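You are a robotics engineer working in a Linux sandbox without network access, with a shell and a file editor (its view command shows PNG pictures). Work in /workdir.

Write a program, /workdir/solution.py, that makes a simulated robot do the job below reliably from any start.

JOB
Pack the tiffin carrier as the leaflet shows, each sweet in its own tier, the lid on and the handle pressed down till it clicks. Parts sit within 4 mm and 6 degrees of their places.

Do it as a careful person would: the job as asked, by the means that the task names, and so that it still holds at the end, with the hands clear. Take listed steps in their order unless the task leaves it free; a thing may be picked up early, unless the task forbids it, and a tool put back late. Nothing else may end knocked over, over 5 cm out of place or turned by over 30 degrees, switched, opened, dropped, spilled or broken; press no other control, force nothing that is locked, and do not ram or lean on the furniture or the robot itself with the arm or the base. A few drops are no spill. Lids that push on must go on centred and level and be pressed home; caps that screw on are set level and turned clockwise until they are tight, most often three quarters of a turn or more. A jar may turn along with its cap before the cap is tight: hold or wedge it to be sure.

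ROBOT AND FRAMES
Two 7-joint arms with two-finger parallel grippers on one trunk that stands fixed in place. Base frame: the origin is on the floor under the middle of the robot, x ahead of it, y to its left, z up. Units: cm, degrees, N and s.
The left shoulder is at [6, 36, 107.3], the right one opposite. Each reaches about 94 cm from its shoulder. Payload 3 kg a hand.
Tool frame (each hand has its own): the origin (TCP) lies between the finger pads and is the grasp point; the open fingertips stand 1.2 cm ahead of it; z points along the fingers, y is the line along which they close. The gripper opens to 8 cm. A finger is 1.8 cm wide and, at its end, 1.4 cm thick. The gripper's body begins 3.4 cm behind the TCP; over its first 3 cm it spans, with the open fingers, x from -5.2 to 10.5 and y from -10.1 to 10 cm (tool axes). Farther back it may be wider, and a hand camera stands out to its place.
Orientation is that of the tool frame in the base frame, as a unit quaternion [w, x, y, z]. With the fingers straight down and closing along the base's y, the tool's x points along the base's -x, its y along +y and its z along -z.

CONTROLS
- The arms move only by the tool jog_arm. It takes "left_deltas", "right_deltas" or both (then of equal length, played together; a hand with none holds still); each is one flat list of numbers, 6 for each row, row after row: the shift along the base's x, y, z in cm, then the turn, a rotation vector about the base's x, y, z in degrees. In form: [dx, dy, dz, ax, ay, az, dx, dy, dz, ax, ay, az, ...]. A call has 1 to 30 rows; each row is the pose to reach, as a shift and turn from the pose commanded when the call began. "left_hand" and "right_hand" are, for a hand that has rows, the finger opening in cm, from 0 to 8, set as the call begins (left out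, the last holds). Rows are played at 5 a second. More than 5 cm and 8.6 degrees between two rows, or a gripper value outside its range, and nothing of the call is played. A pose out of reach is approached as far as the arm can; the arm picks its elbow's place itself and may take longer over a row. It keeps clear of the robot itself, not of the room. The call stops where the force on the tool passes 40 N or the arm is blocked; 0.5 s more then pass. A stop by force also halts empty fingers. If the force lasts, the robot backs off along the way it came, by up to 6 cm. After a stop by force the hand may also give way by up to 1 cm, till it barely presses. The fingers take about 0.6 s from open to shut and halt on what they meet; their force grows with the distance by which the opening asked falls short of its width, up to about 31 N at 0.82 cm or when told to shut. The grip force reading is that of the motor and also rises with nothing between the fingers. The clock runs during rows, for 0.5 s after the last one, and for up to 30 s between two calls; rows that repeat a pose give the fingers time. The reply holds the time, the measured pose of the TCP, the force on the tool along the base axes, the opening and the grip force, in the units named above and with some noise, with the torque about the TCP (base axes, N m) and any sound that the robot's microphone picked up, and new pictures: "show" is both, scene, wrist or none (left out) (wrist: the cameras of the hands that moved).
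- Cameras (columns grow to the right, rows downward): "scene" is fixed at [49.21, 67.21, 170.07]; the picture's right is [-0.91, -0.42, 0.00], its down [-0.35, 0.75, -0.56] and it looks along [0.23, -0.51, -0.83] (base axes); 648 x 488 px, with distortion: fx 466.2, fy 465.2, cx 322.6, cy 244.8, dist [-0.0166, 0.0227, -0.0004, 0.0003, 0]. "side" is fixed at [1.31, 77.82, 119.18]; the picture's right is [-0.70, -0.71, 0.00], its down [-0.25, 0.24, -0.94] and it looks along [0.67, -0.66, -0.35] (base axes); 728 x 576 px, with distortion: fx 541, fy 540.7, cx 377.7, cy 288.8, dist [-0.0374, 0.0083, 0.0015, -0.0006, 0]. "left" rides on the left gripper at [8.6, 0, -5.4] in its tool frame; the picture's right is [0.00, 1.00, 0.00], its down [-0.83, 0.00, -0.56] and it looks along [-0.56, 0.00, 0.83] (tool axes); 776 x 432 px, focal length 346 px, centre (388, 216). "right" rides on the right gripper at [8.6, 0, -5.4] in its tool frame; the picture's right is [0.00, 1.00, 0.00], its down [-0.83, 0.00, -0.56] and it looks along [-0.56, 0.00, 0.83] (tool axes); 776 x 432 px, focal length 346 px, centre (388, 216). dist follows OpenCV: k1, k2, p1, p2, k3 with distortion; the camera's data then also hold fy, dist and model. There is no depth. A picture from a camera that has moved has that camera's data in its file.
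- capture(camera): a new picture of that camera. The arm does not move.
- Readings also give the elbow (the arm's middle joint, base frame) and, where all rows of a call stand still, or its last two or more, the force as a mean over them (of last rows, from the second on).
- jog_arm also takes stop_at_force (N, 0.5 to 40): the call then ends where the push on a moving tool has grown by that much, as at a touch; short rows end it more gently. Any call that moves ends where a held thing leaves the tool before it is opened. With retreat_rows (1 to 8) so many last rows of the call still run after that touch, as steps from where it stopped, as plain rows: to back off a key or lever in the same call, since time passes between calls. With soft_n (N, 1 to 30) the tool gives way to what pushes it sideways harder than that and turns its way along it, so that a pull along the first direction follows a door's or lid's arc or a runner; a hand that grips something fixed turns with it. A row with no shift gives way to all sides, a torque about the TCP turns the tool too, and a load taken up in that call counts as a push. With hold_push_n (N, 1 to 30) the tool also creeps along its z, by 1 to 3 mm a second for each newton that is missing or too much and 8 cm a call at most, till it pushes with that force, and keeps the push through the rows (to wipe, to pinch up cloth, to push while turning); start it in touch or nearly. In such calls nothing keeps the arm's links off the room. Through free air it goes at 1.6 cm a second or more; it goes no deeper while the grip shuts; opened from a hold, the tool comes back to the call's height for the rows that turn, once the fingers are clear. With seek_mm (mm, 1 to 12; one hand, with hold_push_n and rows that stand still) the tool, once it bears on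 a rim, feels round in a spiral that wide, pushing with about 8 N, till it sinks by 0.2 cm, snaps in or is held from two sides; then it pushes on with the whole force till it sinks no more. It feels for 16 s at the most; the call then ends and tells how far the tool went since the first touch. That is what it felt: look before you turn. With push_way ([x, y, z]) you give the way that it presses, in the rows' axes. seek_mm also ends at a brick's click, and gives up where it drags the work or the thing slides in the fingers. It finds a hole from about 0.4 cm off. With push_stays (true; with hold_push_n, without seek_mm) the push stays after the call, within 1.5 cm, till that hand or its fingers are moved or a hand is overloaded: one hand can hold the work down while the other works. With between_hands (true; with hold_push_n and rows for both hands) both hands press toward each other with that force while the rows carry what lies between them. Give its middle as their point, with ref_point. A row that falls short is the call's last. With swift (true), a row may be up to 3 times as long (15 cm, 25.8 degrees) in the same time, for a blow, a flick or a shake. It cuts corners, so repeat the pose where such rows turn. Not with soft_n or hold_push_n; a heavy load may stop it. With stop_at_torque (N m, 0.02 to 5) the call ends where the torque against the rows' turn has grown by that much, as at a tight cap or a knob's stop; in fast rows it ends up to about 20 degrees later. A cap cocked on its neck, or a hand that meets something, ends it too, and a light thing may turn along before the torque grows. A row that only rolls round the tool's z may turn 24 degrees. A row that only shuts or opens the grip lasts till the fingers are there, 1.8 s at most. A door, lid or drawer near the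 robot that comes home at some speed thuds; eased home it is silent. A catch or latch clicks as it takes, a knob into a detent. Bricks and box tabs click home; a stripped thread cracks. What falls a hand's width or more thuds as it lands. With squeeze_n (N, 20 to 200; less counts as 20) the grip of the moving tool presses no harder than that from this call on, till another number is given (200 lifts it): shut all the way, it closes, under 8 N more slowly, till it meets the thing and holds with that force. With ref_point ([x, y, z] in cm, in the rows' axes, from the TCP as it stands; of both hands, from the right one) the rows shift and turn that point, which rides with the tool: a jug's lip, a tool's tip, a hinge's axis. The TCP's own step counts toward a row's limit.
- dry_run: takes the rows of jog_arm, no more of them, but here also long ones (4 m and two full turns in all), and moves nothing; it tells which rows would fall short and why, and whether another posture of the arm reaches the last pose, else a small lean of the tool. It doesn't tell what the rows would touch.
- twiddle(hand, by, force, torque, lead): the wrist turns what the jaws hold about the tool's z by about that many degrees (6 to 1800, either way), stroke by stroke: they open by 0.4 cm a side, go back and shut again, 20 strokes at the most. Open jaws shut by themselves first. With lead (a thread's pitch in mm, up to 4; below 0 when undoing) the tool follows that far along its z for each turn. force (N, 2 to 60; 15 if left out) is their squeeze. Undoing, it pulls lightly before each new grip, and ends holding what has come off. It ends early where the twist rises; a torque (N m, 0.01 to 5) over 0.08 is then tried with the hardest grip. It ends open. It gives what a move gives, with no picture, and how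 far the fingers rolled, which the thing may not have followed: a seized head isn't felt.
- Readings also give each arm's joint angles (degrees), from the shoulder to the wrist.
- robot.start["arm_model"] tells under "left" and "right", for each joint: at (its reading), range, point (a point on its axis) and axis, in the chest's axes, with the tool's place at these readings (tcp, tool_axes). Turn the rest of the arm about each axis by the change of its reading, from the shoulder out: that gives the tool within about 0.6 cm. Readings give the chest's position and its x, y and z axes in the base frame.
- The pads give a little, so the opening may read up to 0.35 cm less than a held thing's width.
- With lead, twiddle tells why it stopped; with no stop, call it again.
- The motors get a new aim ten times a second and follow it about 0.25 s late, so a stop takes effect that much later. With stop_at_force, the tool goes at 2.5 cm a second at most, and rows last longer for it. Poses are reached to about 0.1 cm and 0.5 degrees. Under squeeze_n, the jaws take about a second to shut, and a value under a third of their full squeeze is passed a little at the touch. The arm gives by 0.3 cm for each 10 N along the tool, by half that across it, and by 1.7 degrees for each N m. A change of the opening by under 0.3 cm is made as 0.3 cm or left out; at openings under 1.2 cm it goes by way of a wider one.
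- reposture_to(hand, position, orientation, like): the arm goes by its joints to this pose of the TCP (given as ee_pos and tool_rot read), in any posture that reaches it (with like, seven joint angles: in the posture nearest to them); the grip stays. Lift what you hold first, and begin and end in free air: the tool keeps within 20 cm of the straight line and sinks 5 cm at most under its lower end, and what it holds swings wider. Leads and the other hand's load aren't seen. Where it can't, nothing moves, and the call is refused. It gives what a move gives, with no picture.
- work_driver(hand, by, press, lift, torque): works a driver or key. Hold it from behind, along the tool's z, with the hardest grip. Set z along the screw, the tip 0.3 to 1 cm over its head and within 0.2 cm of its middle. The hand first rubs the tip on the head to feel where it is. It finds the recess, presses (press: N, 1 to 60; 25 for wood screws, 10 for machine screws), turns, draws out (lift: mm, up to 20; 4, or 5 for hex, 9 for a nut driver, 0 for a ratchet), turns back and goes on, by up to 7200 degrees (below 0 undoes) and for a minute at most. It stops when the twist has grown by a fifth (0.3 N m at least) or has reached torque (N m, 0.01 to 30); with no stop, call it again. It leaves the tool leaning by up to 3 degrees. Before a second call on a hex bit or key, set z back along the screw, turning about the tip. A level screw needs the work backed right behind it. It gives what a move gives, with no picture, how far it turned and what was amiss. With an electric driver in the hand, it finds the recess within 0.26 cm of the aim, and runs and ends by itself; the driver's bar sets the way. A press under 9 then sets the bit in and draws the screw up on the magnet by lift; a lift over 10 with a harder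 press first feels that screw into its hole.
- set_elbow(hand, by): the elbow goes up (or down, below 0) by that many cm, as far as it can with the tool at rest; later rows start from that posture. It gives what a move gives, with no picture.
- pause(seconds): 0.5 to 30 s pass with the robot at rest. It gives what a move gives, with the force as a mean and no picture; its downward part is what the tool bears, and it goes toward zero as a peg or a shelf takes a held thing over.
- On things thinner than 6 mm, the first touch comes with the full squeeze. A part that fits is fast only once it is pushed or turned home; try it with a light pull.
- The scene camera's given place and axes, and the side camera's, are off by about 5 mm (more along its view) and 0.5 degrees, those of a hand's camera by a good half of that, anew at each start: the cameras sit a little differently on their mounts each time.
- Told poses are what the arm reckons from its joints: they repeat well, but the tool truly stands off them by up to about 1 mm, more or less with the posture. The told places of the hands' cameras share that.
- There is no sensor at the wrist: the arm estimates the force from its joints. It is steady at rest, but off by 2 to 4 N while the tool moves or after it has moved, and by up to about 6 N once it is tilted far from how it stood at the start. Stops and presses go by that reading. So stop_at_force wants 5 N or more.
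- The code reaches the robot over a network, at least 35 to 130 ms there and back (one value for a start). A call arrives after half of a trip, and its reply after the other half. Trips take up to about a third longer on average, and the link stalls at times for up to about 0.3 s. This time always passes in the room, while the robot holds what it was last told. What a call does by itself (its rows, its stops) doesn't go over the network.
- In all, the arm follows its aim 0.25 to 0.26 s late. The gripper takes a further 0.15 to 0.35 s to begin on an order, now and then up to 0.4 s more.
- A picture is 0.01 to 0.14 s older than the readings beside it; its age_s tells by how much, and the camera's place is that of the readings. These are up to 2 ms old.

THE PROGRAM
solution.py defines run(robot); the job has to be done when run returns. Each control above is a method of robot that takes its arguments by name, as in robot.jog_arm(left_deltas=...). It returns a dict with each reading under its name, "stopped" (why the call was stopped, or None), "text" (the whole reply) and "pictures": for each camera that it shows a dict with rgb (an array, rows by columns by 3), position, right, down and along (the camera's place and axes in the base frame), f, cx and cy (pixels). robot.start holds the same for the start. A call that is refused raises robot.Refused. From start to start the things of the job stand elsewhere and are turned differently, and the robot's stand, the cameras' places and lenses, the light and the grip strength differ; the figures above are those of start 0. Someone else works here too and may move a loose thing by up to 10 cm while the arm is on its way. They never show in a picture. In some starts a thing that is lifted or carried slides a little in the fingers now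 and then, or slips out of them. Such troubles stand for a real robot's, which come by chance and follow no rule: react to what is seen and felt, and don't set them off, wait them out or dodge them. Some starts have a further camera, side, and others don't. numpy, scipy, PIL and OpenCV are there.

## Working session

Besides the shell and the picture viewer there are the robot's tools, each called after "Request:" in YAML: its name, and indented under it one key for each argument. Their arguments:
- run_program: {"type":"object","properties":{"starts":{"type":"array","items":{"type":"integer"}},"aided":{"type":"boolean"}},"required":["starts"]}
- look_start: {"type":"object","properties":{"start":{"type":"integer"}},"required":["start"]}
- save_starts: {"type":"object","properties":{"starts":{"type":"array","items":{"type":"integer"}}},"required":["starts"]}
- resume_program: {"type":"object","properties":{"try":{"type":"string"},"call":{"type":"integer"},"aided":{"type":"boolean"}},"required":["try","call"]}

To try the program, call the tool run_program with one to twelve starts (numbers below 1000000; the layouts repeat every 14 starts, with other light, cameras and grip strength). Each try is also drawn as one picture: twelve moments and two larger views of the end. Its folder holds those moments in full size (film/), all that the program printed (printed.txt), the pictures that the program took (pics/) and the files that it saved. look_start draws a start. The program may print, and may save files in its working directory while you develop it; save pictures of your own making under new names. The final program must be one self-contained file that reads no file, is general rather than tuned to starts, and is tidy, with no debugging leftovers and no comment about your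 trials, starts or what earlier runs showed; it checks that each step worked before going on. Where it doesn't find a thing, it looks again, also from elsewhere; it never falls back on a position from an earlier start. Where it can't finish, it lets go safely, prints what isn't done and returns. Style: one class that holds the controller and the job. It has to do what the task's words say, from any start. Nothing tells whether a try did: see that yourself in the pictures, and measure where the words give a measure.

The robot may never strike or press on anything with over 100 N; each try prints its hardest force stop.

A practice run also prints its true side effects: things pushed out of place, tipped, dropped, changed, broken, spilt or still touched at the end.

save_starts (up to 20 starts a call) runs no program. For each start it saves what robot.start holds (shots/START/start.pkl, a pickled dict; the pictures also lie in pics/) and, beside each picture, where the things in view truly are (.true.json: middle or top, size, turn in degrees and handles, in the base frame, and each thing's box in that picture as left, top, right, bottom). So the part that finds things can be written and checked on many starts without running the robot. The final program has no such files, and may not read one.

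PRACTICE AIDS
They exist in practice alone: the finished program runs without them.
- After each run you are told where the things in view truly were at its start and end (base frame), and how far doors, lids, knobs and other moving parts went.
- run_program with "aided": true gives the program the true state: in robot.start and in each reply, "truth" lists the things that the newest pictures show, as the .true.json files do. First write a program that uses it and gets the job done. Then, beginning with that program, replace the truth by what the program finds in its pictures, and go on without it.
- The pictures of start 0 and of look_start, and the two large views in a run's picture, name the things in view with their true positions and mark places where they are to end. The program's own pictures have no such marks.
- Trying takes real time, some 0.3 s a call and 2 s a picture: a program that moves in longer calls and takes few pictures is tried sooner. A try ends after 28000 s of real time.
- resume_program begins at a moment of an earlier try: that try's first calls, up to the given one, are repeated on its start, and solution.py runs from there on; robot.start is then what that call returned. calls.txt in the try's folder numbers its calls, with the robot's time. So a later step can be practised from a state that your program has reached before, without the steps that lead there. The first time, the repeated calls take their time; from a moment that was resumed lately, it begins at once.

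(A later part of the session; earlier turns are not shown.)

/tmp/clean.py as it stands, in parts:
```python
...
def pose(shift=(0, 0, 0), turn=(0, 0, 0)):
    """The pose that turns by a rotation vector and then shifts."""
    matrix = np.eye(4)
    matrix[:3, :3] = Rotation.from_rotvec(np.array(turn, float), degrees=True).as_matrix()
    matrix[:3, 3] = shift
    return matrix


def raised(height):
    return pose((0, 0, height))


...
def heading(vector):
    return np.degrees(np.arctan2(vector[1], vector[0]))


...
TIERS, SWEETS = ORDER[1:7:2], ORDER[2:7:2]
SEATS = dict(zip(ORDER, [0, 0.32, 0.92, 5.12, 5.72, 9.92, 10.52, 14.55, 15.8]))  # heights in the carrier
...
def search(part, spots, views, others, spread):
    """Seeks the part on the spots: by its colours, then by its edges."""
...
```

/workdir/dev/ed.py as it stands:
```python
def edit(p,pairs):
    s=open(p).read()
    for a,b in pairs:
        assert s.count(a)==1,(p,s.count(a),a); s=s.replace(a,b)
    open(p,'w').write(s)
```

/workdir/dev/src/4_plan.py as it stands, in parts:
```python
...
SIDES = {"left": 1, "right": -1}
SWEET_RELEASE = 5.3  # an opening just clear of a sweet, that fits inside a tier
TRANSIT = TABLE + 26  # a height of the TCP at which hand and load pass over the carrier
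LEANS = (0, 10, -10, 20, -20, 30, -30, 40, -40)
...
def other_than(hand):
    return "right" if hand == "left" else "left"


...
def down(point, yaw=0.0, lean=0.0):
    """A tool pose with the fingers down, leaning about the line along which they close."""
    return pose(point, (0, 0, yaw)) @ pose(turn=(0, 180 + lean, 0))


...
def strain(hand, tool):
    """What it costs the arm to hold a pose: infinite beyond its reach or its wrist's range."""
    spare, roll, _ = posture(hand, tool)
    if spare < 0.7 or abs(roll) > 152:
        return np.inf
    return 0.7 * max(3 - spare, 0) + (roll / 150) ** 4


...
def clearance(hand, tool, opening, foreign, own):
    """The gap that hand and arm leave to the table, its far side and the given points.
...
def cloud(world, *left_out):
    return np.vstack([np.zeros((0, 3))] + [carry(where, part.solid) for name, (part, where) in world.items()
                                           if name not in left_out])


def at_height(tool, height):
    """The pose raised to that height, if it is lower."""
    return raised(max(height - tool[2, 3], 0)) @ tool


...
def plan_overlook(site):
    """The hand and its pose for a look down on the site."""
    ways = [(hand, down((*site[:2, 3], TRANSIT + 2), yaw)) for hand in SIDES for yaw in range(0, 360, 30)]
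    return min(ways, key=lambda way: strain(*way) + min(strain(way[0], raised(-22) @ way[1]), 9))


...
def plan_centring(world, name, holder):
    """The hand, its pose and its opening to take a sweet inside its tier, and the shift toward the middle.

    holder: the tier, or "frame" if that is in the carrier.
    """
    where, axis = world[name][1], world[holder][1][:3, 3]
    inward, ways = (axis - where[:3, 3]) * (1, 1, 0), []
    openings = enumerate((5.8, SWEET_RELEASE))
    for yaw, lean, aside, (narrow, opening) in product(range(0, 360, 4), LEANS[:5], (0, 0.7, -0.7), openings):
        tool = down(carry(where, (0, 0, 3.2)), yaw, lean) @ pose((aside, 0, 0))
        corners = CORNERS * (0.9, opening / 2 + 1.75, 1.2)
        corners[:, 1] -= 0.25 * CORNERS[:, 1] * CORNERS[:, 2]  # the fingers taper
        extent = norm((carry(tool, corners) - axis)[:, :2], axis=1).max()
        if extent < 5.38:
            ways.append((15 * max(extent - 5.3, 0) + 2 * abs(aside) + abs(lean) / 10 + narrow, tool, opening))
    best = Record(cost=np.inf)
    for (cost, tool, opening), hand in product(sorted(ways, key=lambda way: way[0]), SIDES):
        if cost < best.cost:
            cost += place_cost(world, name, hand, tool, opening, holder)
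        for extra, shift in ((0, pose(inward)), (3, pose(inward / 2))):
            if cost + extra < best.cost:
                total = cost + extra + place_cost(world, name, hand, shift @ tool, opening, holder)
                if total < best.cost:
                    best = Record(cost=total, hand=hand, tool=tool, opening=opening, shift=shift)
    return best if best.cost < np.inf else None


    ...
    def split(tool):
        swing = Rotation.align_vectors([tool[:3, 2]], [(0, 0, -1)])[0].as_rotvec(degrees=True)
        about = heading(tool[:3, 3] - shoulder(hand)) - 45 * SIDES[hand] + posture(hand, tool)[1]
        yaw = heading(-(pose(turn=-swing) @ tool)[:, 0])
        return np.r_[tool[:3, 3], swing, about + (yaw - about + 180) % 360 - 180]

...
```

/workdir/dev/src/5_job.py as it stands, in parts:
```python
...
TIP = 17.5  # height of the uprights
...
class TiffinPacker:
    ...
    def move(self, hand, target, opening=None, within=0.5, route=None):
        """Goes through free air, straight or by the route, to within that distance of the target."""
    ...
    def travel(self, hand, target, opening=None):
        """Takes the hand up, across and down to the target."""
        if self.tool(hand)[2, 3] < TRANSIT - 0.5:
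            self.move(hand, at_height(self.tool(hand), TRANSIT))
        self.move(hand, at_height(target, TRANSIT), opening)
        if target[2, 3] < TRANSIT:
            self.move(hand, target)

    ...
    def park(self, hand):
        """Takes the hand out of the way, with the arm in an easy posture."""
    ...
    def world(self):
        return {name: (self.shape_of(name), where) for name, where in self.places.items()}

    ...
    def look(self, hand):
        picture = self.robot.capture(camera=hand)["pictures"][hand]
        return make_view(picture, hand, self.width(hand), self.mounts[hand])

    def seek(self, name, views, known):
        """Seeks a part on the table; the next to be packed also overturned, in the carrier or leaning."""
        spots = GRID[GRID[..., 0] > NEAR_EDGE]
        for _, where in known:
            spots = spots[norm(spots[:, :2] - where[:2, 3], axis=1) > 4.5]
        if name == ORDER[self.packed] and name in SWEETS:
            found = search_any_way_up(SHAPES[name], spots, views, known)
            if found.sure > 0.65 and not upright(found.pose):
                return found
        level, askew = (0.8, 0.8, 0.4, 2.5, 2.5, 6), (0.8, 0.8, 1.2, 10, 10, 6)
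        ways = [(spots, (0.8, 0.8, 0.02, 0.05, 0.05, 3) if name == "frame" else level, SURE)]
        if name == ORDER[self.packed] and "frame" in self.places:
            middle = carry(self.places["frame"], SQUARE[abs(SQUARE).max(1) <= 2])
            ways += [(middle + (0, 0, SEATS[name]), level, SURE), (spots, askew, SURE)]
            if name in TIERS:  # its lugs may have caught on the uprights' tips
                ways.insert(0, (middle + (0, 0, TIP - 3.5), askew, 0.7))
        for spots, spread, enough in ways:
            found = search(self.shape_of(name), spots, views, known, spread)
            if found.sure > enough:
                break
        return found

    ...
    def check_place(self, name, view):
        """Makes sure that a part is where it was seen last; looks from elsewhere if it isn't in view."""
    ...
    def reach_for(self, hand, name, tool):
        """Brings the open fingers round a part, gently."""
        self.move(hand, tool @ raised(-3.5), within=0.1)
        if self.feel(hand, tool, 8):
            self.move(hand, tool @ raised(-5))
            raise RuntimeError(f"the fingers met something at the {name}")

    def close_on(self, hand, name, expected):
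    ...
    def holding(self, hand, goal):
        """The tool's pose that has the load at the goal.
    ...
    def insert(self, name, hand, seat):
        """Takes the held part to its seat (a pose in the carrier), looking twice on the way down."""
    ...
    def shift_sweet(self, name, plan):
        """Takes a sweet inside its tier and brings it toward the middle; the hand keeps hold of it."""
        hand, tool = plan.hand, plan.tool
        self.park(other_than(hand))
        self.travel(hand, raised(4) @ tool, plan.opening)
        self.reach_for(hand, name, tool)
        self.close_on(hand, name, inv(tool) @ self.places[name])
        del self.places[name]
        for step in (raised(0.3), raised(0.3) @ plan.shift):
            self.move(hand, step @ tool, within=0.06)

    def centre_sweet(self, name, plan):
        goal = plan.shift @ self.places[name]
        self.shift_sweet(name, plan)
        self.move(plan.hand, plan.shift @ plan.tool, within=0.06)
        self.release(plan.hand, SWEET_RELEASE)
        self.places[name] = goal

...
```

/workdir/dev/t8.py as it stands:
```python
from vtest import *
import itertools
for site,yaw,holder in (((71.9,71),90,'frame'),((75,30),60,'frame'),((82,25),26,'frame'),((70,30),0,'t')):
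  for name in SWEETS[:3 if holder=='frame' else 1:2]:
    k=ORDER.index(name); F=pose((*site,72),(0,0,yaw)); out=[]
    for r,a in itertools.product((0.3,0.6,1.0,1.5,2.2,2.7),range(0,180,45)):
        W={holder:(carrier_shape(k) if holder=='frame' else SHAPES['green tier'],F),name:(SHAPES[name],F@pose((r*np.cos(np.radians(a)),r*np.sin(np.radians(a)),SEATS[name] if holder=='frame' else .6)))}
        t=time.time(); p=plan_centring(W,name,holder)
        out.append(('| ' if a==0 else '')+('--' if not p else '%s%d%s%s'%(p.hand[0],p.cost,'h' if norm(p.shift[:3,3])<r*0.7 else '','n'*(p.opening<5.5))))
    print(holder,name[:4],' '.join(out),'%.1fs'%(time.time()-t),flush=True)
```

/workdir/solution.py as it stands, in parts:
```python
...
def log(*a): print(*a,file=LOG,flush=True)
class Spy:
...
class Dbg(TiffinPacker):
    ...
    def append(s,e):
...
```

```bash
cd /workdir/dev; cat > t25.py <<'E'
import glob,re
for d in sorted(glob.glob('/workdir/runs/0[2-5][0-9]_start*/log.txt')):
    if d[14:17] not in ('025','037','045','049','050','051','052','054'): continue
    L=[l for l in open(d).read().split('\n') if 'REPOST' not in l]
    for i,l in enumerate(L[:-6]):
        m=re.match(r'\s+SEAT c\d+ (palm cake|cotton cake|coconut custard) \[(.*?)\]',l)
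        if m and L[i+1].startswith('   c') and 'w None' in L[i+1]:
            z=float(re.search(r'\[.*?, .*?, (.*?)\]',L[i+1])[1])-72-3.2-{'p':.92,'t':5.72,'c':10.52}[m[1][0] if m[1][2]!='t' else 't']
            f=[x for x in L[i+2:i+7] if 'forces' in x]
            print(d[14:26],m[1][:4],'off %.2f'%sum(float(x)**2 for x in m[2].split()[:2])**.5,'dz %.2f'%z,re.search(r'F (\[.*?\]) w None (\S+)',L[i+1]).groups(),f and f[0].split(None,2)[2])
E
python3 t25.py
```

```text
025_start46/ coco off 0.21 dz 0.08 ('[-1.7, -0.6, 0.8]', '5.76') []
025_start49/ cott off 0.21 dz 0.08 ('[-0.8, -1.3, 0.1]', '5.74') []
025_start50/ cott off 0.45 dz 0.01 ('[0.6, 1.3, 2.0]', '5.79') []
025_start53/ palm off 0.27 dz -0.04 ('[1.8, -0.4, 1.0]', '5.78') []
025_start53/ cott off 0.25 dz -0.01 ('[2.1, -1.1, -0.7]', '5.81') []
025_start56/ coco off 0.31 dz 0.02 ('[0.0, -0.7, 1.7]', '5.8') []
025_start57/ palm off 0.29 dz 0.02 ('[-0.3, -0.7, 1.6]', '5.8') []
037_start53/ palm off 0.31 dz -0.02 ('[1.8, -1.3, 0.6]', '5.78') 4.64 [1.8, 2.0, 1.7]
037_start53/ cott off 0.20 dz 0.00 ('[1.5, -0.6, 0.8]', '5.81') 4.64 [1.9, 2.4, 1.8]
037_start63/ cott off 0.27 dz -0.06 ('[-1.4, -0.5, 1.0]', '5.77') 4.59 [0.8, 0.7, 1.2]
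037_start68/ cott off 0.24 dz 0.05 ('[-1.5, -0.9, 0.7]', '5.8') 4.47 [2.1, 2.3, 2.7]
037_start68/ cott off 0.40 dz -0.05 ('[-0.1, -0.6, 1.4]', '5.8') 4.54 [2.1, 2.1, 1.9]
037_start71/ palm off 0.45 dz -0.05 ('[0.6, -0.1, 0.9]', '5.74') 4.6 [1.6, 1.2, 2.1]
045_start101 cott off 0.28 dz 0.03 ('[-1.3, -0.8, 2.0]', '5.8') 4.49 [2.3, 2.7, 2.4]
045_start99/ palm off 0.39 dz 0.06 ('[0.9, 0.0, 0.8]', '5.8') 4.48 [2.3, 1.6, 1.9]
050_start108 coco off 0.26 dz 0.00 ('[0.5, 0.6, 2.9]', '5.8') 4.51 [1.6, 1.1, 0.8]
050_start108 coco off 0.32 dz 0.01 ('[1.0, 1.7, 0.9]', '5.8') 4.51 [0.9, 0.4, 1.0]
050_start109 coco off 0.23 dz 0.02 ('[-0.5, -1.8, 2.3]', '5.8') 4.62 [1.6, 1.1, 1.1]
050_start110 cott off 0.50 dz -0.04 ('[0.5, -0.3, 0.0]', '5.79') 4.56 [1.5, 1.6, 1.7]
050_start112 cott off 0.38 dz 0.06 ('[0.6, 2.1, 4.8]', '5.8') 4.49 [2.8, 2.3, 3.1]
052_start120 cott off 0.34 dz 0.03 ('[0.2, -0.1, 0.8]', '5.8') 4.54 [1.8, 1.7, 1.3]
054_start127 coco off 0.63 dz -0.03 ('[1.2, -2.0, 2.0]', '5.78') 4.58 [2.1, 2.0, 2.2]
054_start128 palm off 0.72 dz 0.45 ('[0.5, -3.1, 7.6]', '5.28') 4.67 [6.3, 6.9, 6.8]
054_start128 cott off 0.22 dz 0.13 ('[-2.3, -1.7, 4.8]', '5.76') 4.58 [1.4, 1.1, 1.0]
054_start130 cott off 0.62 dz -0.04 ('[1.4, 2.0, -0.7]', '5.3') 4.53 [2.2, 2.3, 1.5]
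054_start130 coco off 0.20 dz 0.01 ('[1.0, 0.8, 0.7]', '5.79') 4.44 [3.5, 3.3, 3.5]
```

```bash
cd /workdir/dev; python3 - <<'E'
from ed import edit
edit('src/4_plan.py',[('''    ways = [(hand, down((*site[:2, 3], TRANSIT + 2), yaw)) for hand in SIDES for yaw in range(0, 360, 30)]
    return min(ways, key=lambda way: strain(*way) + min(strain(way[0], raised(-22) @ way[1]), 9))
''','''    ways = [(back + strain(hand, tool) + min(strain(hand, raised(-22) @ tool), 3), hand, tool)
            for hand, yaw, back in product(SIDES, range(0, 360, 30), (0, 5, 10, 15))
            for tool in [down((*site[:2, 3], TRANSIT + 2), yaw) @ pose((back, 0, 0))]]
    return min(ways, key=lambda way: way[0])[1:]
'''),
('''    openings = enumerate((5.8, SWEET_RELEASE))
    for yaw, lean, aside, (narrow, opening) in product(range(0, 360, 4), LEANS[:5], (0, 0.7, -0.7), openings):
''','''    for yaw, lean, aside, opening in product(range(0, 360, 4), LEANS[:5], (0, 0.7, -0.7), (5.8, 5.5)):
'''),
('''            ways.append((15 * max(extent - 5.3, 0) + 2 * abs(aside) + abs(lean) / 10 + narrow, tool, opening))
''','''            cost = 15 * max(extent - 5.3, 0) + 2 * abs(aside) + abs(lean) / 10 + 6 * (5.8 - opening)
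            ways.append((cost, tool, opening))
''')])
edit('src/5_job.py',[('''            if name in TIERS:  # its lugs may have caught on the uprights' tips
                ways.insert(0, (middle + (0, 0, TIP - 3.5), askew, 0.7))
''','''            if name in TIERS:  # it may have slid down the uprights or caught on their tips
                ways[:0] = [(middle + (0, 0, height), askew, 0.7) for height in (SEATS[name], TIP - 3.5)]
'''),
('''        hand, tool = plan.hand, plan.tool
        self.park(other_than(hand))
        self.travel(hand, raised(4) @ tool, plan.opening)
        self.reach_for(hand, name, tool)
        self.close_on(hand, name, inv(tool) @ self.places[name])
        del self.places[name]
        for step in (raised(0.3), raised(0.3) @ plan.shift):
            self.move(hand, step @ tool, within=0.06)
''','''        hand, where = plan.hand, self.places[name]
        self.park(other_than(hand))
        self.travel(hand, raised(4) @ plan.tool, plan.opening)
        self.check_place(name, self.look(hand))
        self.reach_for(hand, name, pose((*(self.places[name] - where)[:2, 3], 0)) @ plan.tool)
        self.close_on(hand, name, inv(plan.tool) @ where)
        del self.places[name]
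        lifted = raised(0.3) @ self.tool(hand)
        for step in (lifted, plan.shift @ lifted):
            self.move(hand, step, within=0.06)
'''),
('''        self.move(plan.hand, plan.shift @ plan.tool, within=0.06)
''','''        self.move(plan.hand, raised(-0.3) @ self.tool(plan.hand), within=0.06)
''')])
E
cat > x_off.txt <<'E'

class Off(Dbg):
    done=()
    def lower(s,hand,goal):
        name=s.loads[hand].name
        if name in SWEETS and name not in s.done and norm((goal-s.places['frame'])[:2,3])<1:
            s.done+=(name,); rng=np.random.default_rng(int(s.robot.t*10)); a=rng.uniform(0,6.3); r=rng.choice([.35,.5,.8,1.3,1.8,2.3]); off=r*np.array([np.cos(a),np.sin(a),0]); t=s.holding(hand,goal)
            for h in np.arange(0,18,.5):
                if min(clearance(hand,raised(h+k)@pose(off)@t,5.3,cloud(s.world(),name),np.zeros((0,3))) for k in (0,2,4))>.3: break
            log('OFFSET',name,off,'from height',h,'dir %.0f'%(heading(off)-heading(s.places['frame'][:,0])))
            s.move(hand,at_height(s.tool(hand),t[2,3]+h)); s.move(hand,raised(max(h,.2))@pose(off)@t); return True
        return super().lower(hand,goal)
def run(robot):
    global DEBUG
    DEBUG=job=Off(Spy(robot))
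    try: job.run()
    except Exception: log(traceback.format_exc()); print(traceback.format_exc()[-300:])
E
./mk.sh x_off.txt; OMP_NUM_THREADS=1 python3 t8.py | cut -c1-110 | sed -n '1p;2p;7p'
```

```text
1693 ../solution.py
frame palm | l2 l1 l2 l1 | l4 -- l5 l2 | l6 -- -- l3 | -- -- -- l5 | -- -- -- -- | -- -- -- -- 0.1s
frame coco | l1 l1 l1 l1 | l3 l1 l4 l1 | l4 l3 -- l3 | l6 l5 -- l5 | l10h l11h -- l11h | -- -- -- -- 0.1s
t palm | l1 l1 l1 l1 | l1 l1 l1 l1 | l1 l1 l1 l1 | l2 l2 l2 l2 | l4 l5 l6 l5 | l11 -- -- -- 0.1s
```

Request:
run_program:
  starts: [132,133,134,135,136,137]
  aided: true

```text
start 132: the program ran to its end; ended at 578 s after 436 calls; force stops 0; side effects: none; picture: runs/055_start132/film.png
truly, at the start (base frame, cm): tiffin frame middle [82.7, 10.3, 80.7], turned 100.0 degrees; green tiffin tier middle [85.9, 29.7, 74.6], turned 10.0 degrees; palm cake middle [65.7, -15.0, 74.4], turned 54.0 degrees; yellow tiffin tier middle [63.2, 28.7, 74.6], turned -121.0 degrees; cotton cake middle [62.8, 12.6, 73.6], turned 58.0 degrees; blue tiffin tier middle [79.8, -13.1, 74.6], turned -164.0 degrees; coconut custard middle [66.1, 3.9, 73.6], turned -127.0 degrees; tiffin lid middle [73.9, 48.9, 73.8], turned -48.0 degrees; tiffin handle middle [81.7, -33.7, 73.3], turned 8.0 degrees; sweets board middle [65.3, -16.1, 72.4], turned -90.0 degrees
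truly, at the end (base frame, cm): tiffin frame middle [66.0, 64.8, 80.7], turned 92.0 degrees; green tiffin tier middle [66.1, 64.7, 74.9], turned 92.0 degrees; palm cake middle [66.0, 64.9, 74.5], turned 129.0 degrees; yellow tiffin tier middle [65.9, 64.7, 79.7], turned -88.0 degrees; cotton cake middle [65.8, 64.7, 79.3], turned 113.0 degrees; blue tiffin tier middle [65.9, 64.7, 84.5], turned -88.0 degrees; coconut custard middle [66.0, 64.7, 84.1], turned -166.0 degrees; tiffin lid middle [65.8, 64.6, 88.3], turned -46.0 degrees; tiffin handle middle [66.0, 64.8, 91.5], turned -88.0 degrees
Trouble: the green tier slipped out of the fingers.
The carrier is packed and its handle has clicked.

start 133: the program ran to its end; ended at 837 s after 634 calls; force stops 0; side effects: none; picture: runs/055_start133/film.png
truly, at the start (base frame, cm): tiffin frame middle [83.4, 18.8, 80.7], turned -110.0 degrees; green tiffin tier middle [85.2, 37.1, 74.6], turned 20.0 degrees; palm cake middle [63.1, 5.2, 73.6], turned -22.0 degrees; yellow tiffin tier middle [66.2, 29.1, 74.6], turned -68.0 degrees; cotton cake middle [71.6, 13.2, 73.6], turned 92.0 degrees; blue tiffin tier middle [87.0, -2.4, 74.6], turned -89.0 degrees; coconut custard middle [65.2, -10.0, 74.4], turned -42.0 degrees; tiffin lid middle [70.0, 55.9, 73.8], turned 119.0 degrees; tiffin handle middle [90.1, -20.8, 73.3], turned 1.0 degrees; sweets board middle [68.7, -12.4, 72.4], turned -79.0 degrees
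truly, at the end (base frame, cm): tiffin frame middle [72.1, 71.1, 80.7], turned -89.0 degrees; green tiffin tier middle [72.1, 71.2, 74.9], turned 91.0 degrees; palm cake middle [72.2, 71.1, 74.5], turned 8.0 degrees; yellow tiffin tier middle [72.1, 71.1, 79.7], turned -89.0 degrees; cotton cake middle [72.2, 71.1, 79.3], turned 153.0 degrees; blue tiffin tier middle [72.1, 71.1, 84.5], turned -89.0 degrees; coconut custard middle [72.1, 71.1, 84.1], turned -49.0 degrees; tiffin lid middle [72.1, 71.0, 88.3], turned 47.0 degrees; tiffin handle middle [72.1, 71.1, 91.5], turned -89.0 degrees
Trouble: the green tier isn't where it was.
Trouble: the palm cake doesn't sit right.
Trouble: the fingers met something at the palm cake.
The carrier is packed and its handle has clicked.

start 134: the program ran to its end; ended at 739 s after 570 calls; force stops 0; side effects: none; picture: runs/055_start134/film.png
truly, at the start (base frame, cm): tiffin frame middle [82.8, 16.9, 80.7], turned 146.0 degrees; green tiffin tier middle [79.8, 39.8, 74.6], turned 156.0 degrees; palm cake middle [60.3, 19.3, 73.6], turned 69.0 degrees; yellow tiffin tier middle [62.3, 35.6, 74.6], turned 101.0 degrees; cotton cake middle [58.8, 2.9, 74.1], turned -121.0 degrees; blue tiffin tier middle [81.5, -1.6, 74.6], turned -91.0 degrees; coconut custard middle [71.9, -25.2, 73.6], turned -157.0 degrees; tiffin lid middle [80.0, 57.0, 73.8], turned -109.0 degrees; tiffin handle middle [85.2, -22.1, 73.3], turned -116.0 degrees; sweets board middle [64.5, -5.0, 72.4], turned -90.0 degrees
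truly, at the end (base frame, cm): tiffin frame middle [64.9, 52.9, 80.7], turned -92.0 degrees; green tiffin tier middle [65.0, 52.8, 74.9], turned -92.0 degrees; palm cake middle [64.9, 52.8, 74.5], turned -173.0 degrees; yellow tiffin tier middle [65.0, 52.9, 79.7], turned 88.0 degrees; cotton cake middle [65.0, 52.9, 79.3], turned -6.0 degrees; blue tiffin tier middle [65.0, 52.8, 84.5], turned -92.0 degrees; coconut custard middle [65.0, 52.8, 84.1], turned -113.0 degrees; tiffin lid middle [64.9, 52.8, 88.3], turned -111.0 degrees; tiffin handle middle [64.9, 52.9, 91.5], turned -92.0 degrees
Trouble: the cotton cake doesn't sit right.
The carrier is packed and its handle has clicked.

start 135: the program ran to its end; ended at 577 s after 443 calls; force stops 0; side effects: none; picture: runs/055_start135/film.png
truly, at the start (base frame, cm): tiffin frame middle [81.2, 12.1, 80.7], turned -20.0 degrees; green tiffin tier middle [82.9, 48.9, 74.6], turned 53.0 degrees; palm cake middle [63.9, 4.4, 73.6], turned -104.0 degrees; yellow tiffin tier middle [64.2, 17.5, 74.6], turned 101.0 degrees; cotton cake middle [84.1, 28.1, 73.6], turned 39.0 degrees; blue tiffin tier middle [83.1, -6.7, 74.6], turned -175.0 degrees; coconut custard middle [57.5, -5.5, 73.6], turned -110.0 degrees; tiffin lid middle [64.9, 45.3, 73.8], turned -29.0 degrees; tiffin handle middle [78.1, -23.5, 73.3], turned -138.0 degrees; sweets board middle [64.5, -10.0, 72.4], turned -90.0 degrees
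truly, at the end (base frame, cm): tiffin frame middle [74.1, 68.0, 80.7], turned 90.0 degrees; green tiffin tier middle [74.1, 67.9, 74.9], turned 89.0 degrees; palm cake middle [73.9, 67.7, 74.5], turned -110.0 degrees; yellow tiffin tier middle [74.2, 68.0, 79.7], turned 90.0 degrees; cotton cake middle [74.1, 67.9, 79.3], turned 123.0 degrees; blue tiffin tier middle [74.2, 68.0, 84.5], turned -90.0 degrees; coconut custard middle [74.2, 68.1, 84.1], turned -130.0 degrees; tiffin lid middle [74.2, 67.9, 88.3], turned -15.0 degrees; tiffin handle middle [74.1, 68.0, 91.5], turned -90.0 degrees
Trouble: the cotton cake isn't where it was.
The carrier is packed and its handle has clicked.

start 136: the program ran to its end; ended at 576 s after 436 calls; force stops 0; side effects: none; picture: runs/055_start136/film.png
truly, at the start (base frame, cm): tiffin frame middle [66.1, 7.8, 80.7], turned -154.0 degrees; green tiffin tier middle [85.9, 32.8, 74.6], turned -133.0 degrees; palm cake middle [67.2, -24.3, 74.4], turned -167.0 degrees; yellow tiffin tier middle [64.5, 30.7, 74.6], turned 106.0 degrees; cotton cake middle [80.6, 18.9, 73.6], turned -113.0 degrees; blue tiffin tier middle [86.2, -8.6, 74.6], turned 135.0 degrees; coconut custard middle [76.2, -26.5, 73.6], turned -65.0 degrees; tiffin lid middle [66.4, 51.5, 73.8], turned -4.0 degrees; tiffin handle middle [91.0, -28.6, 73.3], turned -147.0 degrees; sweets board middle [64.2, -14.9, 72.4], turned -87.0 degrees
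truly, at the end (base frame, cm): tiffin frame middle [63.9, 14.1, 80.7], turned -90.0 degrees; green tiffin tier middle [63.8, 14.2, 74.9], turned 90.0 degrees; palm cake middle [64.0, 14.2, 74.5], turned -162.0 degrees; yellow tiffin tier middle [63.9, 14.2, 79.7], turned 90.0 degrees; cotton cake middle [63.9, 14.2, 79.3], turned -8.0 degrees; blue tiffin tier middle [64.0, 14.2, 84.5], turned 90.0 degrees; coconut custard middle [64.0, 14.3, 84.1], turned 8.0 degrees; tiffin lid middle [64.0, 14.3, 88.3], turned -34.0 degrees; tiffin handle middle [63.9, 14.1, 91.5], turned -90.0 degrees
The carrier is packed and its handle has clicked.

start 137: the program ran to its end; ended at 720 s after 562 calls; force stops 0; side effects: none; picture: runs/055_start137/film.png
truly, at the start (base frame, cm): tiffin frame middle [75.6, 15.6, 80.7], turned -82.0 degrees; green tiffin tier middle [90.4, 23.9, 74.6], turned -93.0 degrees; palm cake middle [61.1, 2.8, 74.1], turned -87.0 degrees; yellow tiffin tier middle [67.6, 33.6, 74.6], turned 13.0 degrees; cotton cake middle [63.7, 18.6, 73.6], turned -6.0 degrees; blue tiffin tier middle [78.7, -9.1, 74.6], turned 177.0 degrees; coconut custard middle [77.0, 1.6, 73.6], turned 81.0 degrees; tiffin lid middle [77.7, 52.9, 73.8], turned -75.0 degrees; tiffin handle middle [76.9, -27.9, 73.3], turned 116.0 degrees; sweets board middle [64.5, -10.0, 72.4], turned -90.0 degrees
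truly, at the end (base frame, cm): tiffin frame middle [65.0, 68.9, 80.7], turned -91.0 degrees; green tiffin tier middle [65.0, 68.8, 74.9], turned -91.0 degrees; palm cake middle [65.0, 68.9, 74.5], turned 64.0 degrees; yellow tiffin tier middle [65.0, 68.9, 79.7], turned -91.0 degrees; cotton cake middle [64.9, 68.9, 79.3], turned 12.0 degrees; blue tiffin tier middle [65.0, 69.0, 84.5], turned -91.0 degrees; coconut custard middle [65.0, 69.0, 84.1], turned 40.0 degrees; tiffin lid middle [65.0, 69.0, 88.3], turned -61.0 degrees; tiffin handle middle [65.0, 68.9, 91.5], turned -91.0 degrees
Trouble: the green tier slipped out of the fingers.
Trouble: the green tier slipped out of the fingers.
Trouble: the coconut custard slipped out of the fingers.
Trouble: the handle isn't seen in the fingers as it was taken.
Trouble: the handle slipped out of the fingers.
Trouble: the handle isn't seen in the fingers as it was taken.
The carrier is packed and its handle has clicked.
```

```bash
cd /workdir/dev; cat mk.sh; wc -l src/*; ls /workdir/runs | tail -12; grep -E "SEAT|OFFSET|TROUBLE" /workdir/runs/055_start135/log.txt | head -40
```

```text
#!/bin/bash
cd /workdir/dev; cat src/[1-5]*.py > /tmp/clean.py
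if [ "$1" = final ]; then grep -v 'DEBUG' /tmp/clean.py > ../solution.py; else cat /tmp/clean.py src/9_debug.txt $1 > ../solution.py; fi
python3 -c "import ast;ast.parse(open('/workdir/solution.py').read())"; wc -l ../solution.py
  115 src/1_geometry.py
  121 src/2_parts.py
  375 src/3_vision.py
  418 src/4_plan.py
  573 src/5_job.py
   74 src/9_debug.txt
 1676 total
053_start131
054_start126
054_start127
054_start128
054_start129
054_start130
055_start132
055_start133
055_start134
055_start135
055_start136
055_start137
  SEAT c63 green tier [-0.15 -0.43  0.04] 0.8 err[-0.05  0.03  0.06] yaw-0.5 tilt0.6/0 true [ 0.   -0.1   0.35]
OFFSET palm cake [-0.14 -0.32  0.  ] from height 2.0 dir -22
  SEAT c104 palm cake [-0.05 -0.4  -0.  ] 0.0 err[-0.01  0.05 -0.03] yaw0.0 tilt0.0/0 true [-0.1 -0.5  1. ]
  SEAT c127 palm cake [-0.18 -0.16 -0.  ] 0.0 err[-0.    0.06 -0.03] yaw0.0 tilt0.0/0 true [-0.2 -0.3  1. ]
  SEAT c156 yellow tier [ 0.11  0.03 -0.  ] 0.3 err[0.05 0.06 0.02] yaw0.2 tilt0.3/0 true [ 0.   -0.1   5.15]
TROUBLE c166 the cotton cake isn't where it was
OFFSET cotton cake [ 0.8  -0.02  0.  ] from height 1.5 dir 89
  SEAT c227 cotton cake [ 0.85 -0.14  0.  ] 0.0 err[-0.    0.    0.07] yaw0.0 tilt0.0/0 true [ 0.9 -0.2  5.7]
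  SEAT c247 cotton cake [-0.08 -0.12  0.  ] 0.0 err[-0.02 -0.01  0.07] yaw0.0 tilt0.0/0 true [ 0.  -0.1  5.7]
  SEAT c283 blue tier [-0.01  0.08 -0.01] 0.6 err[ 0.02 -0.01  0.01] yaw0.6 tilt0.4/0 true [0.1  0.1  9.95]
OFFSET coconut custard [1.95 1.22 0.  ] from height 3.5 dir 122
  SEAT c324 coconut custard [0.56 0.24 0.  ] 0.0 err[0.01 0.06 0.07] yaw0.0 tilt0.0/0 true [ 0.7  0.3 10.5]
  SEAT c357 coconut custard [ 0.03  0.12 -0.01] 0.0 err[0.02 0.03 0.06] yaw0.0 tilt0.0/0 true [ 0.1  0.1 10.5]
  SEAT c388 lid [ 0.06 -0.02 -0.07] 0.2 err[ 0.03  0.04 -0.02] yaw0.0 tilt0.2/0 true [ 0.1  -0.1  14.55]
  SEAT c434 handle [ 0.02 -0.01  0.17] 1.7 err[ 0.04 -0.01  0.12] yaw-0.4 tilt1.0/0 true [ 0.   0.  15.9]
  SEAT c441 handle [-0.02  0.04  0.3 ] 2.1 err[0.03 0.05 0.35] yaw-0.3 tilt0.5/0 true [ 0.   0.  15.8]
```

```bash
cd /workdir/dev; cat src/5_job.py | head -420
```

```text
# ------------------------------------------------------------------------------ the job

LOOKOUTS = [{"left": down((56, 32, 110)), "right": down((56, -16, 110))},
            {"left": down((68, 16, 106), 75), "right": down((68, -28, 106), 75)},
            {"left": down((68, 48, 106), -75), "right": down((68, 4, 106), -75)}]
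SEARCH_ORDER = ["lid", *TIERS, *SWEETS, "frame", "handle"]  # the most distinctive first
SOFT_OPENINGS = (4.6, 4.5, 4.4)  # one of them holds a sweet with about 2 N
PLAY = np.array([0.3, 0.08, 0.3, 1.5, 3, 1.5])  # how far a part shifts and turns in the fingers (tool axes)
SWEET_PLAY = (0.04, 0.02, 0.4, 0.5, 1, 1)
EASY_POSTURE = [0, -15, 0, 135, 0, 55, 0]  # joint angles with the elbow up
TIP = 17.5  # height of the uprights
TRIES = 10  # for each part


class TiffinPacker:
    """Controller and job. A step that goes wrong raises RuntimeError and is tried again."""

    def __init__(self, robot):
        self.robot, self.readings = robot, robot.start
        self.mounts = {hand: np.eye(4) for hand in SIDES}  # corrections of the cameras' poses
        self.places = {}  # where the things on the table stand; "frame" is the growing carrier
        self.loads = {}  # for a hand that holds a part: its name and its pose in the tool frame
        self.packed = 1  # how many parts of ORDER the carrier is made of
        self.bare = np.zeros(GRID.shape[:2], bool)  # where there is room on the table top
        self.calibrated = self.sited = self.clicked = False

    # -------------------------------------------------------------------------- moving

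    def tool(self, hand):
        w, x, y, z = self.readings[f"{hand}_tool_rot"]
        return pose(self.readings[f"{hand}_ee_pos"], Rotation.from_quat([x, y, z, w]).as_rotvec(degrees=True))

    def width(self, hand):
        return self.readings[f"{hand}_width"]

    def jog(self, hand, poses, opening=None, **options):
        """Plays the poses. Gives the reason if the move was cut short."""
        for first in range(0, len(poses), 20):
            start = self.tool(hand)
            if first and np.greater(apart(start, poses[first - 1]), (0.5, 1)).any():
                break
            rows = [np.r_[step[:3, 3] - start[:3, 3], turn_of(step @ inv(start))]
                    for step in poses[first:first + 20]]
            options[f"{hand}_deltas"] = np.ravel(rows).round(3).tolist()
            if opening is not None:
                options[f"{hand}_hand"] = float(opening)
            self.readings = self.robot.jog_arm(**options)
            self.clicked |= "snap" in str(self.readings.get("heard"))
            if hand in self.loads and self.width(hand) < 0.15:
                raise RuntimeError(f"the {self.loads.pop(hand).name} slipped out of the fingers")
            if self.readings["stopped"]:
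                return self.readings["stopped"]
        return ""

    def set_fingers(self, hand, opening, squeeze=200):
        self.jog(hand, [self.tool(hand)], opening, squeeze_n=squeeze)

    def grip_forces(self, hand):
        """Three readings of the grip force, which is noisy, once the jaws have come to rest."""
        widths, forces = [], []
        while len(widths) < 3 or len(widths) < 7 and np.ptp(widths[-3:]) > 0.1:
            self.readings = self.robot.pause(seconds=0.5)
            widths.append(self.width(hand))
            forces.append(self.readings[f"{hand}_gripper_force"])
        return forces[-3:]

    def close_softly(self, hand, name):
        """Closes on a sweet no further than it takes to hold it. The jaws make no small steps, so they
        open again before they close a little more."""
        wide = self.width(hand)
        for opening in SOFT_OPENINGS:
            self.set_fingers(hand, opening, squeeze=20)
            if DEBUG is not None: DEBUG.append(('note', '   closed', opening, self.width(hand)))
            if np.mean(self.grip_forces(hand)) > 1.1:
                return
            self.set_fingers(hand, wide)
        raise RuntimeError(f"the fingers missed the {name}")

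    def false_alarm(self, hand, stopped):
        """Tells whether a move was stopped for a lost load, though the hand holds what it should."""
        if "left the tool" in stopped and hand in self.loads:
            self.check_load(hand, self.look(hand))
        return "left the tool" in stopped

    def feel(self, hand, target, force, stride=0.5):
        """Goes toward the target until something resists with that force; tells whether it did."""
        for _ in range(3):
            stopped = self.jog(hand, waypoints(hand, self.tool(hand), target, stride), stop_at_force=force)
            if not self.false_alarm(hand, stopped):
                break
        return bool(stopped)

    def move(self, hand, target, opening=None, within=0.5, route=None):
        """Goes through free air, straight or by the route, to within that distance of the target."""
        route = route or partial(waypoints, hand, stride=2.8 if hand in self.loads else 4.5)
        for _ in range(4):
            stopped = self.jog(hand, route(self.tool(hand), target), opening)
            if stopped and not self.false_alarm(hand, stopped):
                raise RuntimeError(f"the {hand} arm was {stopped}")
            distance, angle = apart(self.tool(hand), target)
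            if distance < within and angle < 5 * within:
                return
        if distance > 0.5 or angle > 2.5:
            raise RuntimeError(f"the {hand} arm does not get to its pose")

    def travel(self, hand, target, opening=None):
        """Takes the hand up, across and down to the target."""
        if self.tool(hand)[2, 3] < TRANSIT - 0.5:
            self.move(hand, at_height(self.tool(hand), TRANSIT))
        self.move(hand, at_height(target, TRANSIT), opening)
        if target[2, 3] < TRANSIT:
            self.move(hand, target)

    def convey(self, hand, target):
        """Takes a loaded hand to the target, low over the table."""
        load = self.loads[hand]
        body = carry(load.pose, self.shape_of(load.name).solid)
        self.move(hand, target, route=partial(low_route, self.world(), self.bare, hand, body))

    def wound_up(self, hand):
        """Tells whether the elbow has swung to the side, from where the shoulder may run into its stops."""
        return abs(self.readings[f"{hand}_joint angles"][2]) > 30

    def park(self, hand):
        """Takes the hand out of the way, with the arm in an easy posture."""
        spot = [44, 44 * SIDES[hand], 108]
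        self.travel(hand, down(spot), 8)
        if self.wound_up(hand):
            with suppress(self.robot.Refused):
                self.readings = self.robot.reposture_to(hand=hand, position=spot, orientation=[0, 0, 1, 0],
                                                        like=EASY_POSTURE)

    # -------------------------------------------------------------------------- looking

    def shape_of(self, name):
        return carrier_shape(self.packed) if name == "frame" else SHAPES[name]

    def world(self):
        return {name: (self.shape_of(name), where) for name, where in self.places.items()}

    def world_with_loads(self):
        held = {load.name: (self.shape_of(load.name), self.tool(hand) @ load.pose)
                for hand, load in self.loads.items()}
        return {**self.world(), **held}

    def others(self, name):
        """All that may hide a part: the other things on the table and in the hands."""
        return [thing for other, thing in self.world_with_loads().items() if other != name]

    def look(self, hand):
        picture = self.robot.capture(camera=hand)["pictures"][hand]
        return make_view(picture, hand, self.width(hand), self.mounts[hand])

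    def seek(self, name, views, known):
        """Seeks a part on the table; the next to be packed also overturned, in the carrier or leaning."""
        spots = GRID[GRID[..., 0] > NEAR_EDGE]
        for _, where in known:
            spots = spots[norm(spots[:, :2] - where[:2, 3], axis=1) > 4.5]
        if name == ORDER[self.packed] and name in SWEETS:
            found = search_any_way_up(SHAPES[name], spots, views, known)
            if found.sure > 0.65 and not upright(found.pose):
                return found
        level, askew = (0.8, 0.8, 0.4, 2.5, 2.5, 6), (0.8, 0.8, 1.2, 10, 10, 6)
        ways = [(spots, (0.8, 0.8, 0.02, 0.05, 0.05, 3) if name == "frame" else level, SURE)]
        if name == ORDER[self.packed] and "frame" in self.places:
            middle = carry(self.places["frame"], SQUARE[abs(SQUARE).max(1) <= 2])
            ways += [(middle + (0, 0, SEATS[name]), level, SURE), (spots, askew, SURE)]
            if name in TIERS:  # it may have slid down the uprights or caught on their tips
                ways[:0] = [(middle + (0, 0, height), askew, 0.7) for height in (SEATS[name], TIP - 3.5)]
        for spots, spread, enough in ways:
            found = search(self.shape_of(name), spots, views, known, spread)
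            if found.sure > enough:
                break
        return found

    def observe(self, views, wanted=()):
        """Follows the things that the views show; seeks those that have gone and the wanted ones.

        Gives the names of the things that were seen.
        """
        seen, missing = set(), set(wanted)

        def note(name, found):
            if found.sure > SURE:
                self.places[name] = on_table(found.pose) if name == "frame" else found.pose
                seen.add(name)
                missing.discard(name)
            else:
                missing.add(name)

        for name, (part, where) in self.world().items():
            near = views_of(part, where, views, self.others(name), 2)
            if near and overturned(name, where):
                note(name, best_cover(part, where[None], near, self.others(name)))
            elif near:
                spread = (0.5, 0.5, 0.02, 0.05, 0.05, 3) if name == "frame" else (0.5, 0.5, 0.2, 1.5, 1.5, 3)
                note(name, recognise(part, where, near, spread, self.others(name)))
        for name in [name for name in SEARCH_ORDER if name in missing]:
            known = [thing for other, thing in self.world().items() if other not in missing]
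            note(name, self.seek(name, views, known))
        return seen

    def survey(self, thorough=False):
        """Looks over the table, and from further places as long as a loose thing isn't seen."""
        views, loose = [], ["frame", *ORDER[self.packed:]]
        for hand in filter(self.wound_up, SIDES):
            self.park(hand)
        for lookout in LOOKOUTS:
            for hand in sorted(SIDES, key=lambda hand: SIDES[hand] * (self.tool(hand) - lookout[hand])[1, 3]):
                self.travel(hand, lookout[hand], 8)
                views.append(self.look(hand))
            if not thorough or lookout is LOOKOUTS[-1]:
                seen = self.observe(views, loose)
                if seen >= set(loose):
                    break
        wood, board = (np.array([sample(colour_map(view, colour), project(view, GRID)) for view in views])
                       for colour in ("wood", "board"))
        self.bare |= wood.max(0) > 0.3
        self.bare &= board.sum(0) <= 0.6 * np.maximum(wood, board).sum(0) + 0.05
        for name in loose[:2]:
            if name not in seen:
                raise RuntimeError(f"the {name} is nowhere to be seen")
        return views

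    def calibrate_cameras(self):
        views = self.survey(thorough=True)
        self.mounts = calibrate(views, [thing for name, thing in self.world().items() if name not in SWEETS])
        self.calibrated = True

    def overlook(self, site):
        """Takes a hand to where its camera looks down on the site, and tells which."""
        hand, tool = plan_overlook(site)
        self.park(other_than(hand))
        self.travel(hand, tool, 8)
        return hand

    def check_place(self, name, view):
        """Makes sure that a part is where it was seen last; looks from elsewhere if it isn't in view."""
        hand, where = view.hand, self.places[name]
        tool, seen = self.tool(hand), self.observe([view])
        if name not in seen:
            held = [thing for other, thing in self.world_with_loads().items() if other not in self.places]
            self.travel(hand, plan_vantage(self.world(), name, view, tool, held))
            seen = self.observe([self.look(hand)])
        if name not in seen or displaced(self.places[name], where):
            raise RuntimeError(f"the {name} isn't where it was")
        if displaced(self.tool(hand), tool):
            self.travel(hand, tool)

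    def check_load(self, hand, view):
        """Measures how the part lies in the fingers. A sweet can only slide down in them."""
        load, tool = self.loads[hand], self.tool(hand)
        measure = partial(fit, self.shape_of(load.name), tool @ load.pose, [view],
                          others=self.others(load.name), axes=tool)
        found = measure(SWEET_PLAY if load.name in SWEETS else 0.7 * PLAY)
        if DEBUG is not None: fits = [found]
        if load.name not in SWEETS and found.support < 0.7:
            slid = measure(2.5 * PLAY)
            found = slid if slid.support > found.support + 0.08 else found
        if DEBUG is not None: DEBUG.append(('load', hand, load, view, found, fits + [found]))
        if load.name in SWEETS and found.support < 0.7 and max(self.grip_forces(hand)) < 0.5:
            self.release(hand, SWEET_RELEASE)
            raise RuntimeError(f"the {load.name} slipped out of the fingers")
        if found.support > 0.42:
            load.pose = inv(tool) @ found.pose
        elif load.name not in SWEETS:
            raise RuntimeError(f"the {load.name} isn't seen in the fingers as it was taken")

    # -------------------------------------------------------------------------- handling

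    def reach_for(self, hand, name, tool):
        """Brings the open fingers round a part, gently."""
        self.move(hand, tool @ raised(-3.5), within=0.1)
        if self.feel(hand, tool, 8):
            self.move(hand, tool @ raised(-5))
            raise RuntimeError(f"the fingers met something at the {name}")

    def close_on(self, hand, name, expected):
        if name in SWEETS:
            self.close_softly(hand, name)
        else:
            self.set_fingers(hand, 0)
        if self.width(hand) < 0.15:
            self.set_fingers(hand, 3)
            raise RuntimeError(f"the fingers missed the {name}")
        self.loads[hand] = Record(name=name, pose=expected, nominal=expected)

    def release(self, hand, opening):
        del self.loads[hand]
        self.set_fingers(hand, opening)

    def pick(self, name, plan):
        hand, grip = plan.hand, plan.grip
        self.park(other_than(hand))

        def grasp():
            return grasp_pose(name, self.places[name]) @ grip.pose

        self.travel(hand, raised(7) @ grasp() @ raised(-5), grip.opening)
        self.check_place(name, self.look(hand))
        self.move(hand, grasp() @ raised(-4.5))
        if not overturned(name, self.places[name]):  # coloured areas can't be judged from so near
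            self.check_place(name, self.look(hand))
        self.reach_for(hand, name, grasp())
        self.close_on(hand, name, inv(grip.held))
        where = self.places.pop(name)
        self.loads[hand].pose = inv(grasp_pose(name, where) @ grip.held) @ where
        self.move(hand, raised(2.5) @ self.tool(hand))
        self.check_load(hand, self.look(hand))

    def holding(self, hand, goal):
        """The tool's pose that has the load at the goal.

        A tilted sweet settles level by itself. The fingers go no deeper for one that sits high
        in them, as they would wedge in the tier.
        """
        load = self.loads[hand]
        if load.name not in SWEETS:
            return goal @ inv(load.pose)
        tool = goal @ inv(load.nominal)
        shift = carry(goal, (0, 0, 2.4)) - carry(tool @ load.pose, (0, 0, 2.4))
        return at_height(pose(shift) @ tool, tool[2, 3])

    def lower(self, hand, goal):
        """Lowers the load until it stands; tells whether that is at the goal."""
        tool = self.holding(hand, goal)
        if self.loads[hand].name in SWEETS:
            self.feel(hand, tool, 6)
        else:
            for force in (7, 12):
                self.feel(hand, raised(-0.5) @ tool, force)
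                if self.tool(hand)[2, 3] < tool[2, 3] + 0.35:
                    break
        if DEBUG is not None: DEBUG.append(('lower', hand, tool))
        return self.tool(hand)[2, 3] < tool[2, 3] + 0.8

    def set_down(self, hand, goal):
        name = self.loads[hand].name
        self.convey(hand, raised(2.5) @ self.holding(hand, goal))
        self.lower(hand, goal)
        self.release(hand, self.width(hand) + 2)
        self.places[name] = goal
        self.move(hand, self.tool(hand) @ raised(-5))

    def relocate(self, name, plan):
        self.pick(name, plan)
        self.set_down(plan.hand, plan.goal)

    def stage(self, name):
        """Brings a part to a free place from which it can be packed."""
        plan = plan_staging(self.world(), name, self.bare)
        if not plan:
            self.sited = False
            raise RuntimeError(f"there is no way to bring the {name} to the carrier")
        self.relocate(name, plan)

    def unload(self, hand):
        """Puts what the hand still holds on a free place of the table."""
        other, name = other_than(hand), self.loads[hand].name
        self.move(other, self.tool(other) @ raised(-4))
        self.park(other)
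        world, opening = self.world_with_loads(), self.width(hand) + 2
        as_held = grounded(SHAPES[name], self.tool(hand) @ self.loads[hand].nominal)
        goals = [(cost, pose(spot, (0, 0, yaw)) @ rest)
                 for cost, spot in free_spots(world, name, self.bare, {hand: (72, 99)})
                 for yaw in range(0, 360, 30)
                 for rest in ([as_held] if name in SWEETS else [SHAPES[name].rest, np.eye(4)])]
        if not goals:
            raise RuntimeError(f"there is no room to put the {name} down")
        costs = [cost + place_cost(world, name, hand, self.holding(hand, goal), opening)
                 for cost, goal in goals]
        self.set_down(hand, goals[np.argmin(costs)][1])

    # -------------------------------------------------------------------------- packing

    def take_over(self, offer):
        """The right hand holds the handle out, and the left takes it by its grip."""
        def grasp():
            self.check_load("right", self.look("right"))
            return self.tool("right") @ self.loads["right"].pose @ HANDLE_GRIP

        self.convey("right", self.holding("right", offer))
        self.travel("left", grasp() @ raised(-12), 4.5)
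        self.reach_for("left", "handle", grasp())
        self.close_on("left", "handle", inv(HANDLE_GRIP))
        self.release("right", 4)
        self.move("right", self.tool("right") @ raised(-6))
        self.park("right")

    def insert(self, name, hand, seat):
        """Takes the held part to its seat (a pose in the carrier), looking twice on the way down."""
        site = self.places["frame"]
        last = TIP - 2.8 if name in TIERS else SEATS[name] + 5.5 if name in SWEETS else TIP + 0.8

        def above(height):
            return raised(height - SEATS[name]) @ self.holding(hand, self.places["frame"] @ seat)

        self.convey(hand, above(TIP + 2.5))
        for height in (TIP + 2.5, last):
            self.move(hand, above(height), within=0.15)
            view = self.look(hand)
            self.check_load(hand, view)
            if height != last:
                self.check_place("frame", view)
            elif "frame" in self.observe([view]) and displaced(self.places["frame"], site):
                raise RuntimeError("the frame isn't where it was")
            self.move(hand, above(height), within=0.06)
        self.clicked = False
        if not self.lower(hand, self.places["frame"] @ seat):
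            raise RuntimeError(f"the {name} doesn't go down all the way")
        self.release(hand, SWEET_RELEASE if name in SWEETS else 2.2 if name in TIERS else 4)
        self.places[name] = self.places["frame"] @ seat

    def inspect(self, name, hand):
        """Looks down at a part in the carrier; gives how far aside, up and turned it is from its seat."""
        if self.tool(hand)[2, 3] < TRANSIT + 1.5:
            self.move(hand, at_height(self.tool(hand), TRANSIT + 2))
        self.set_fingers(hand, 8)
```

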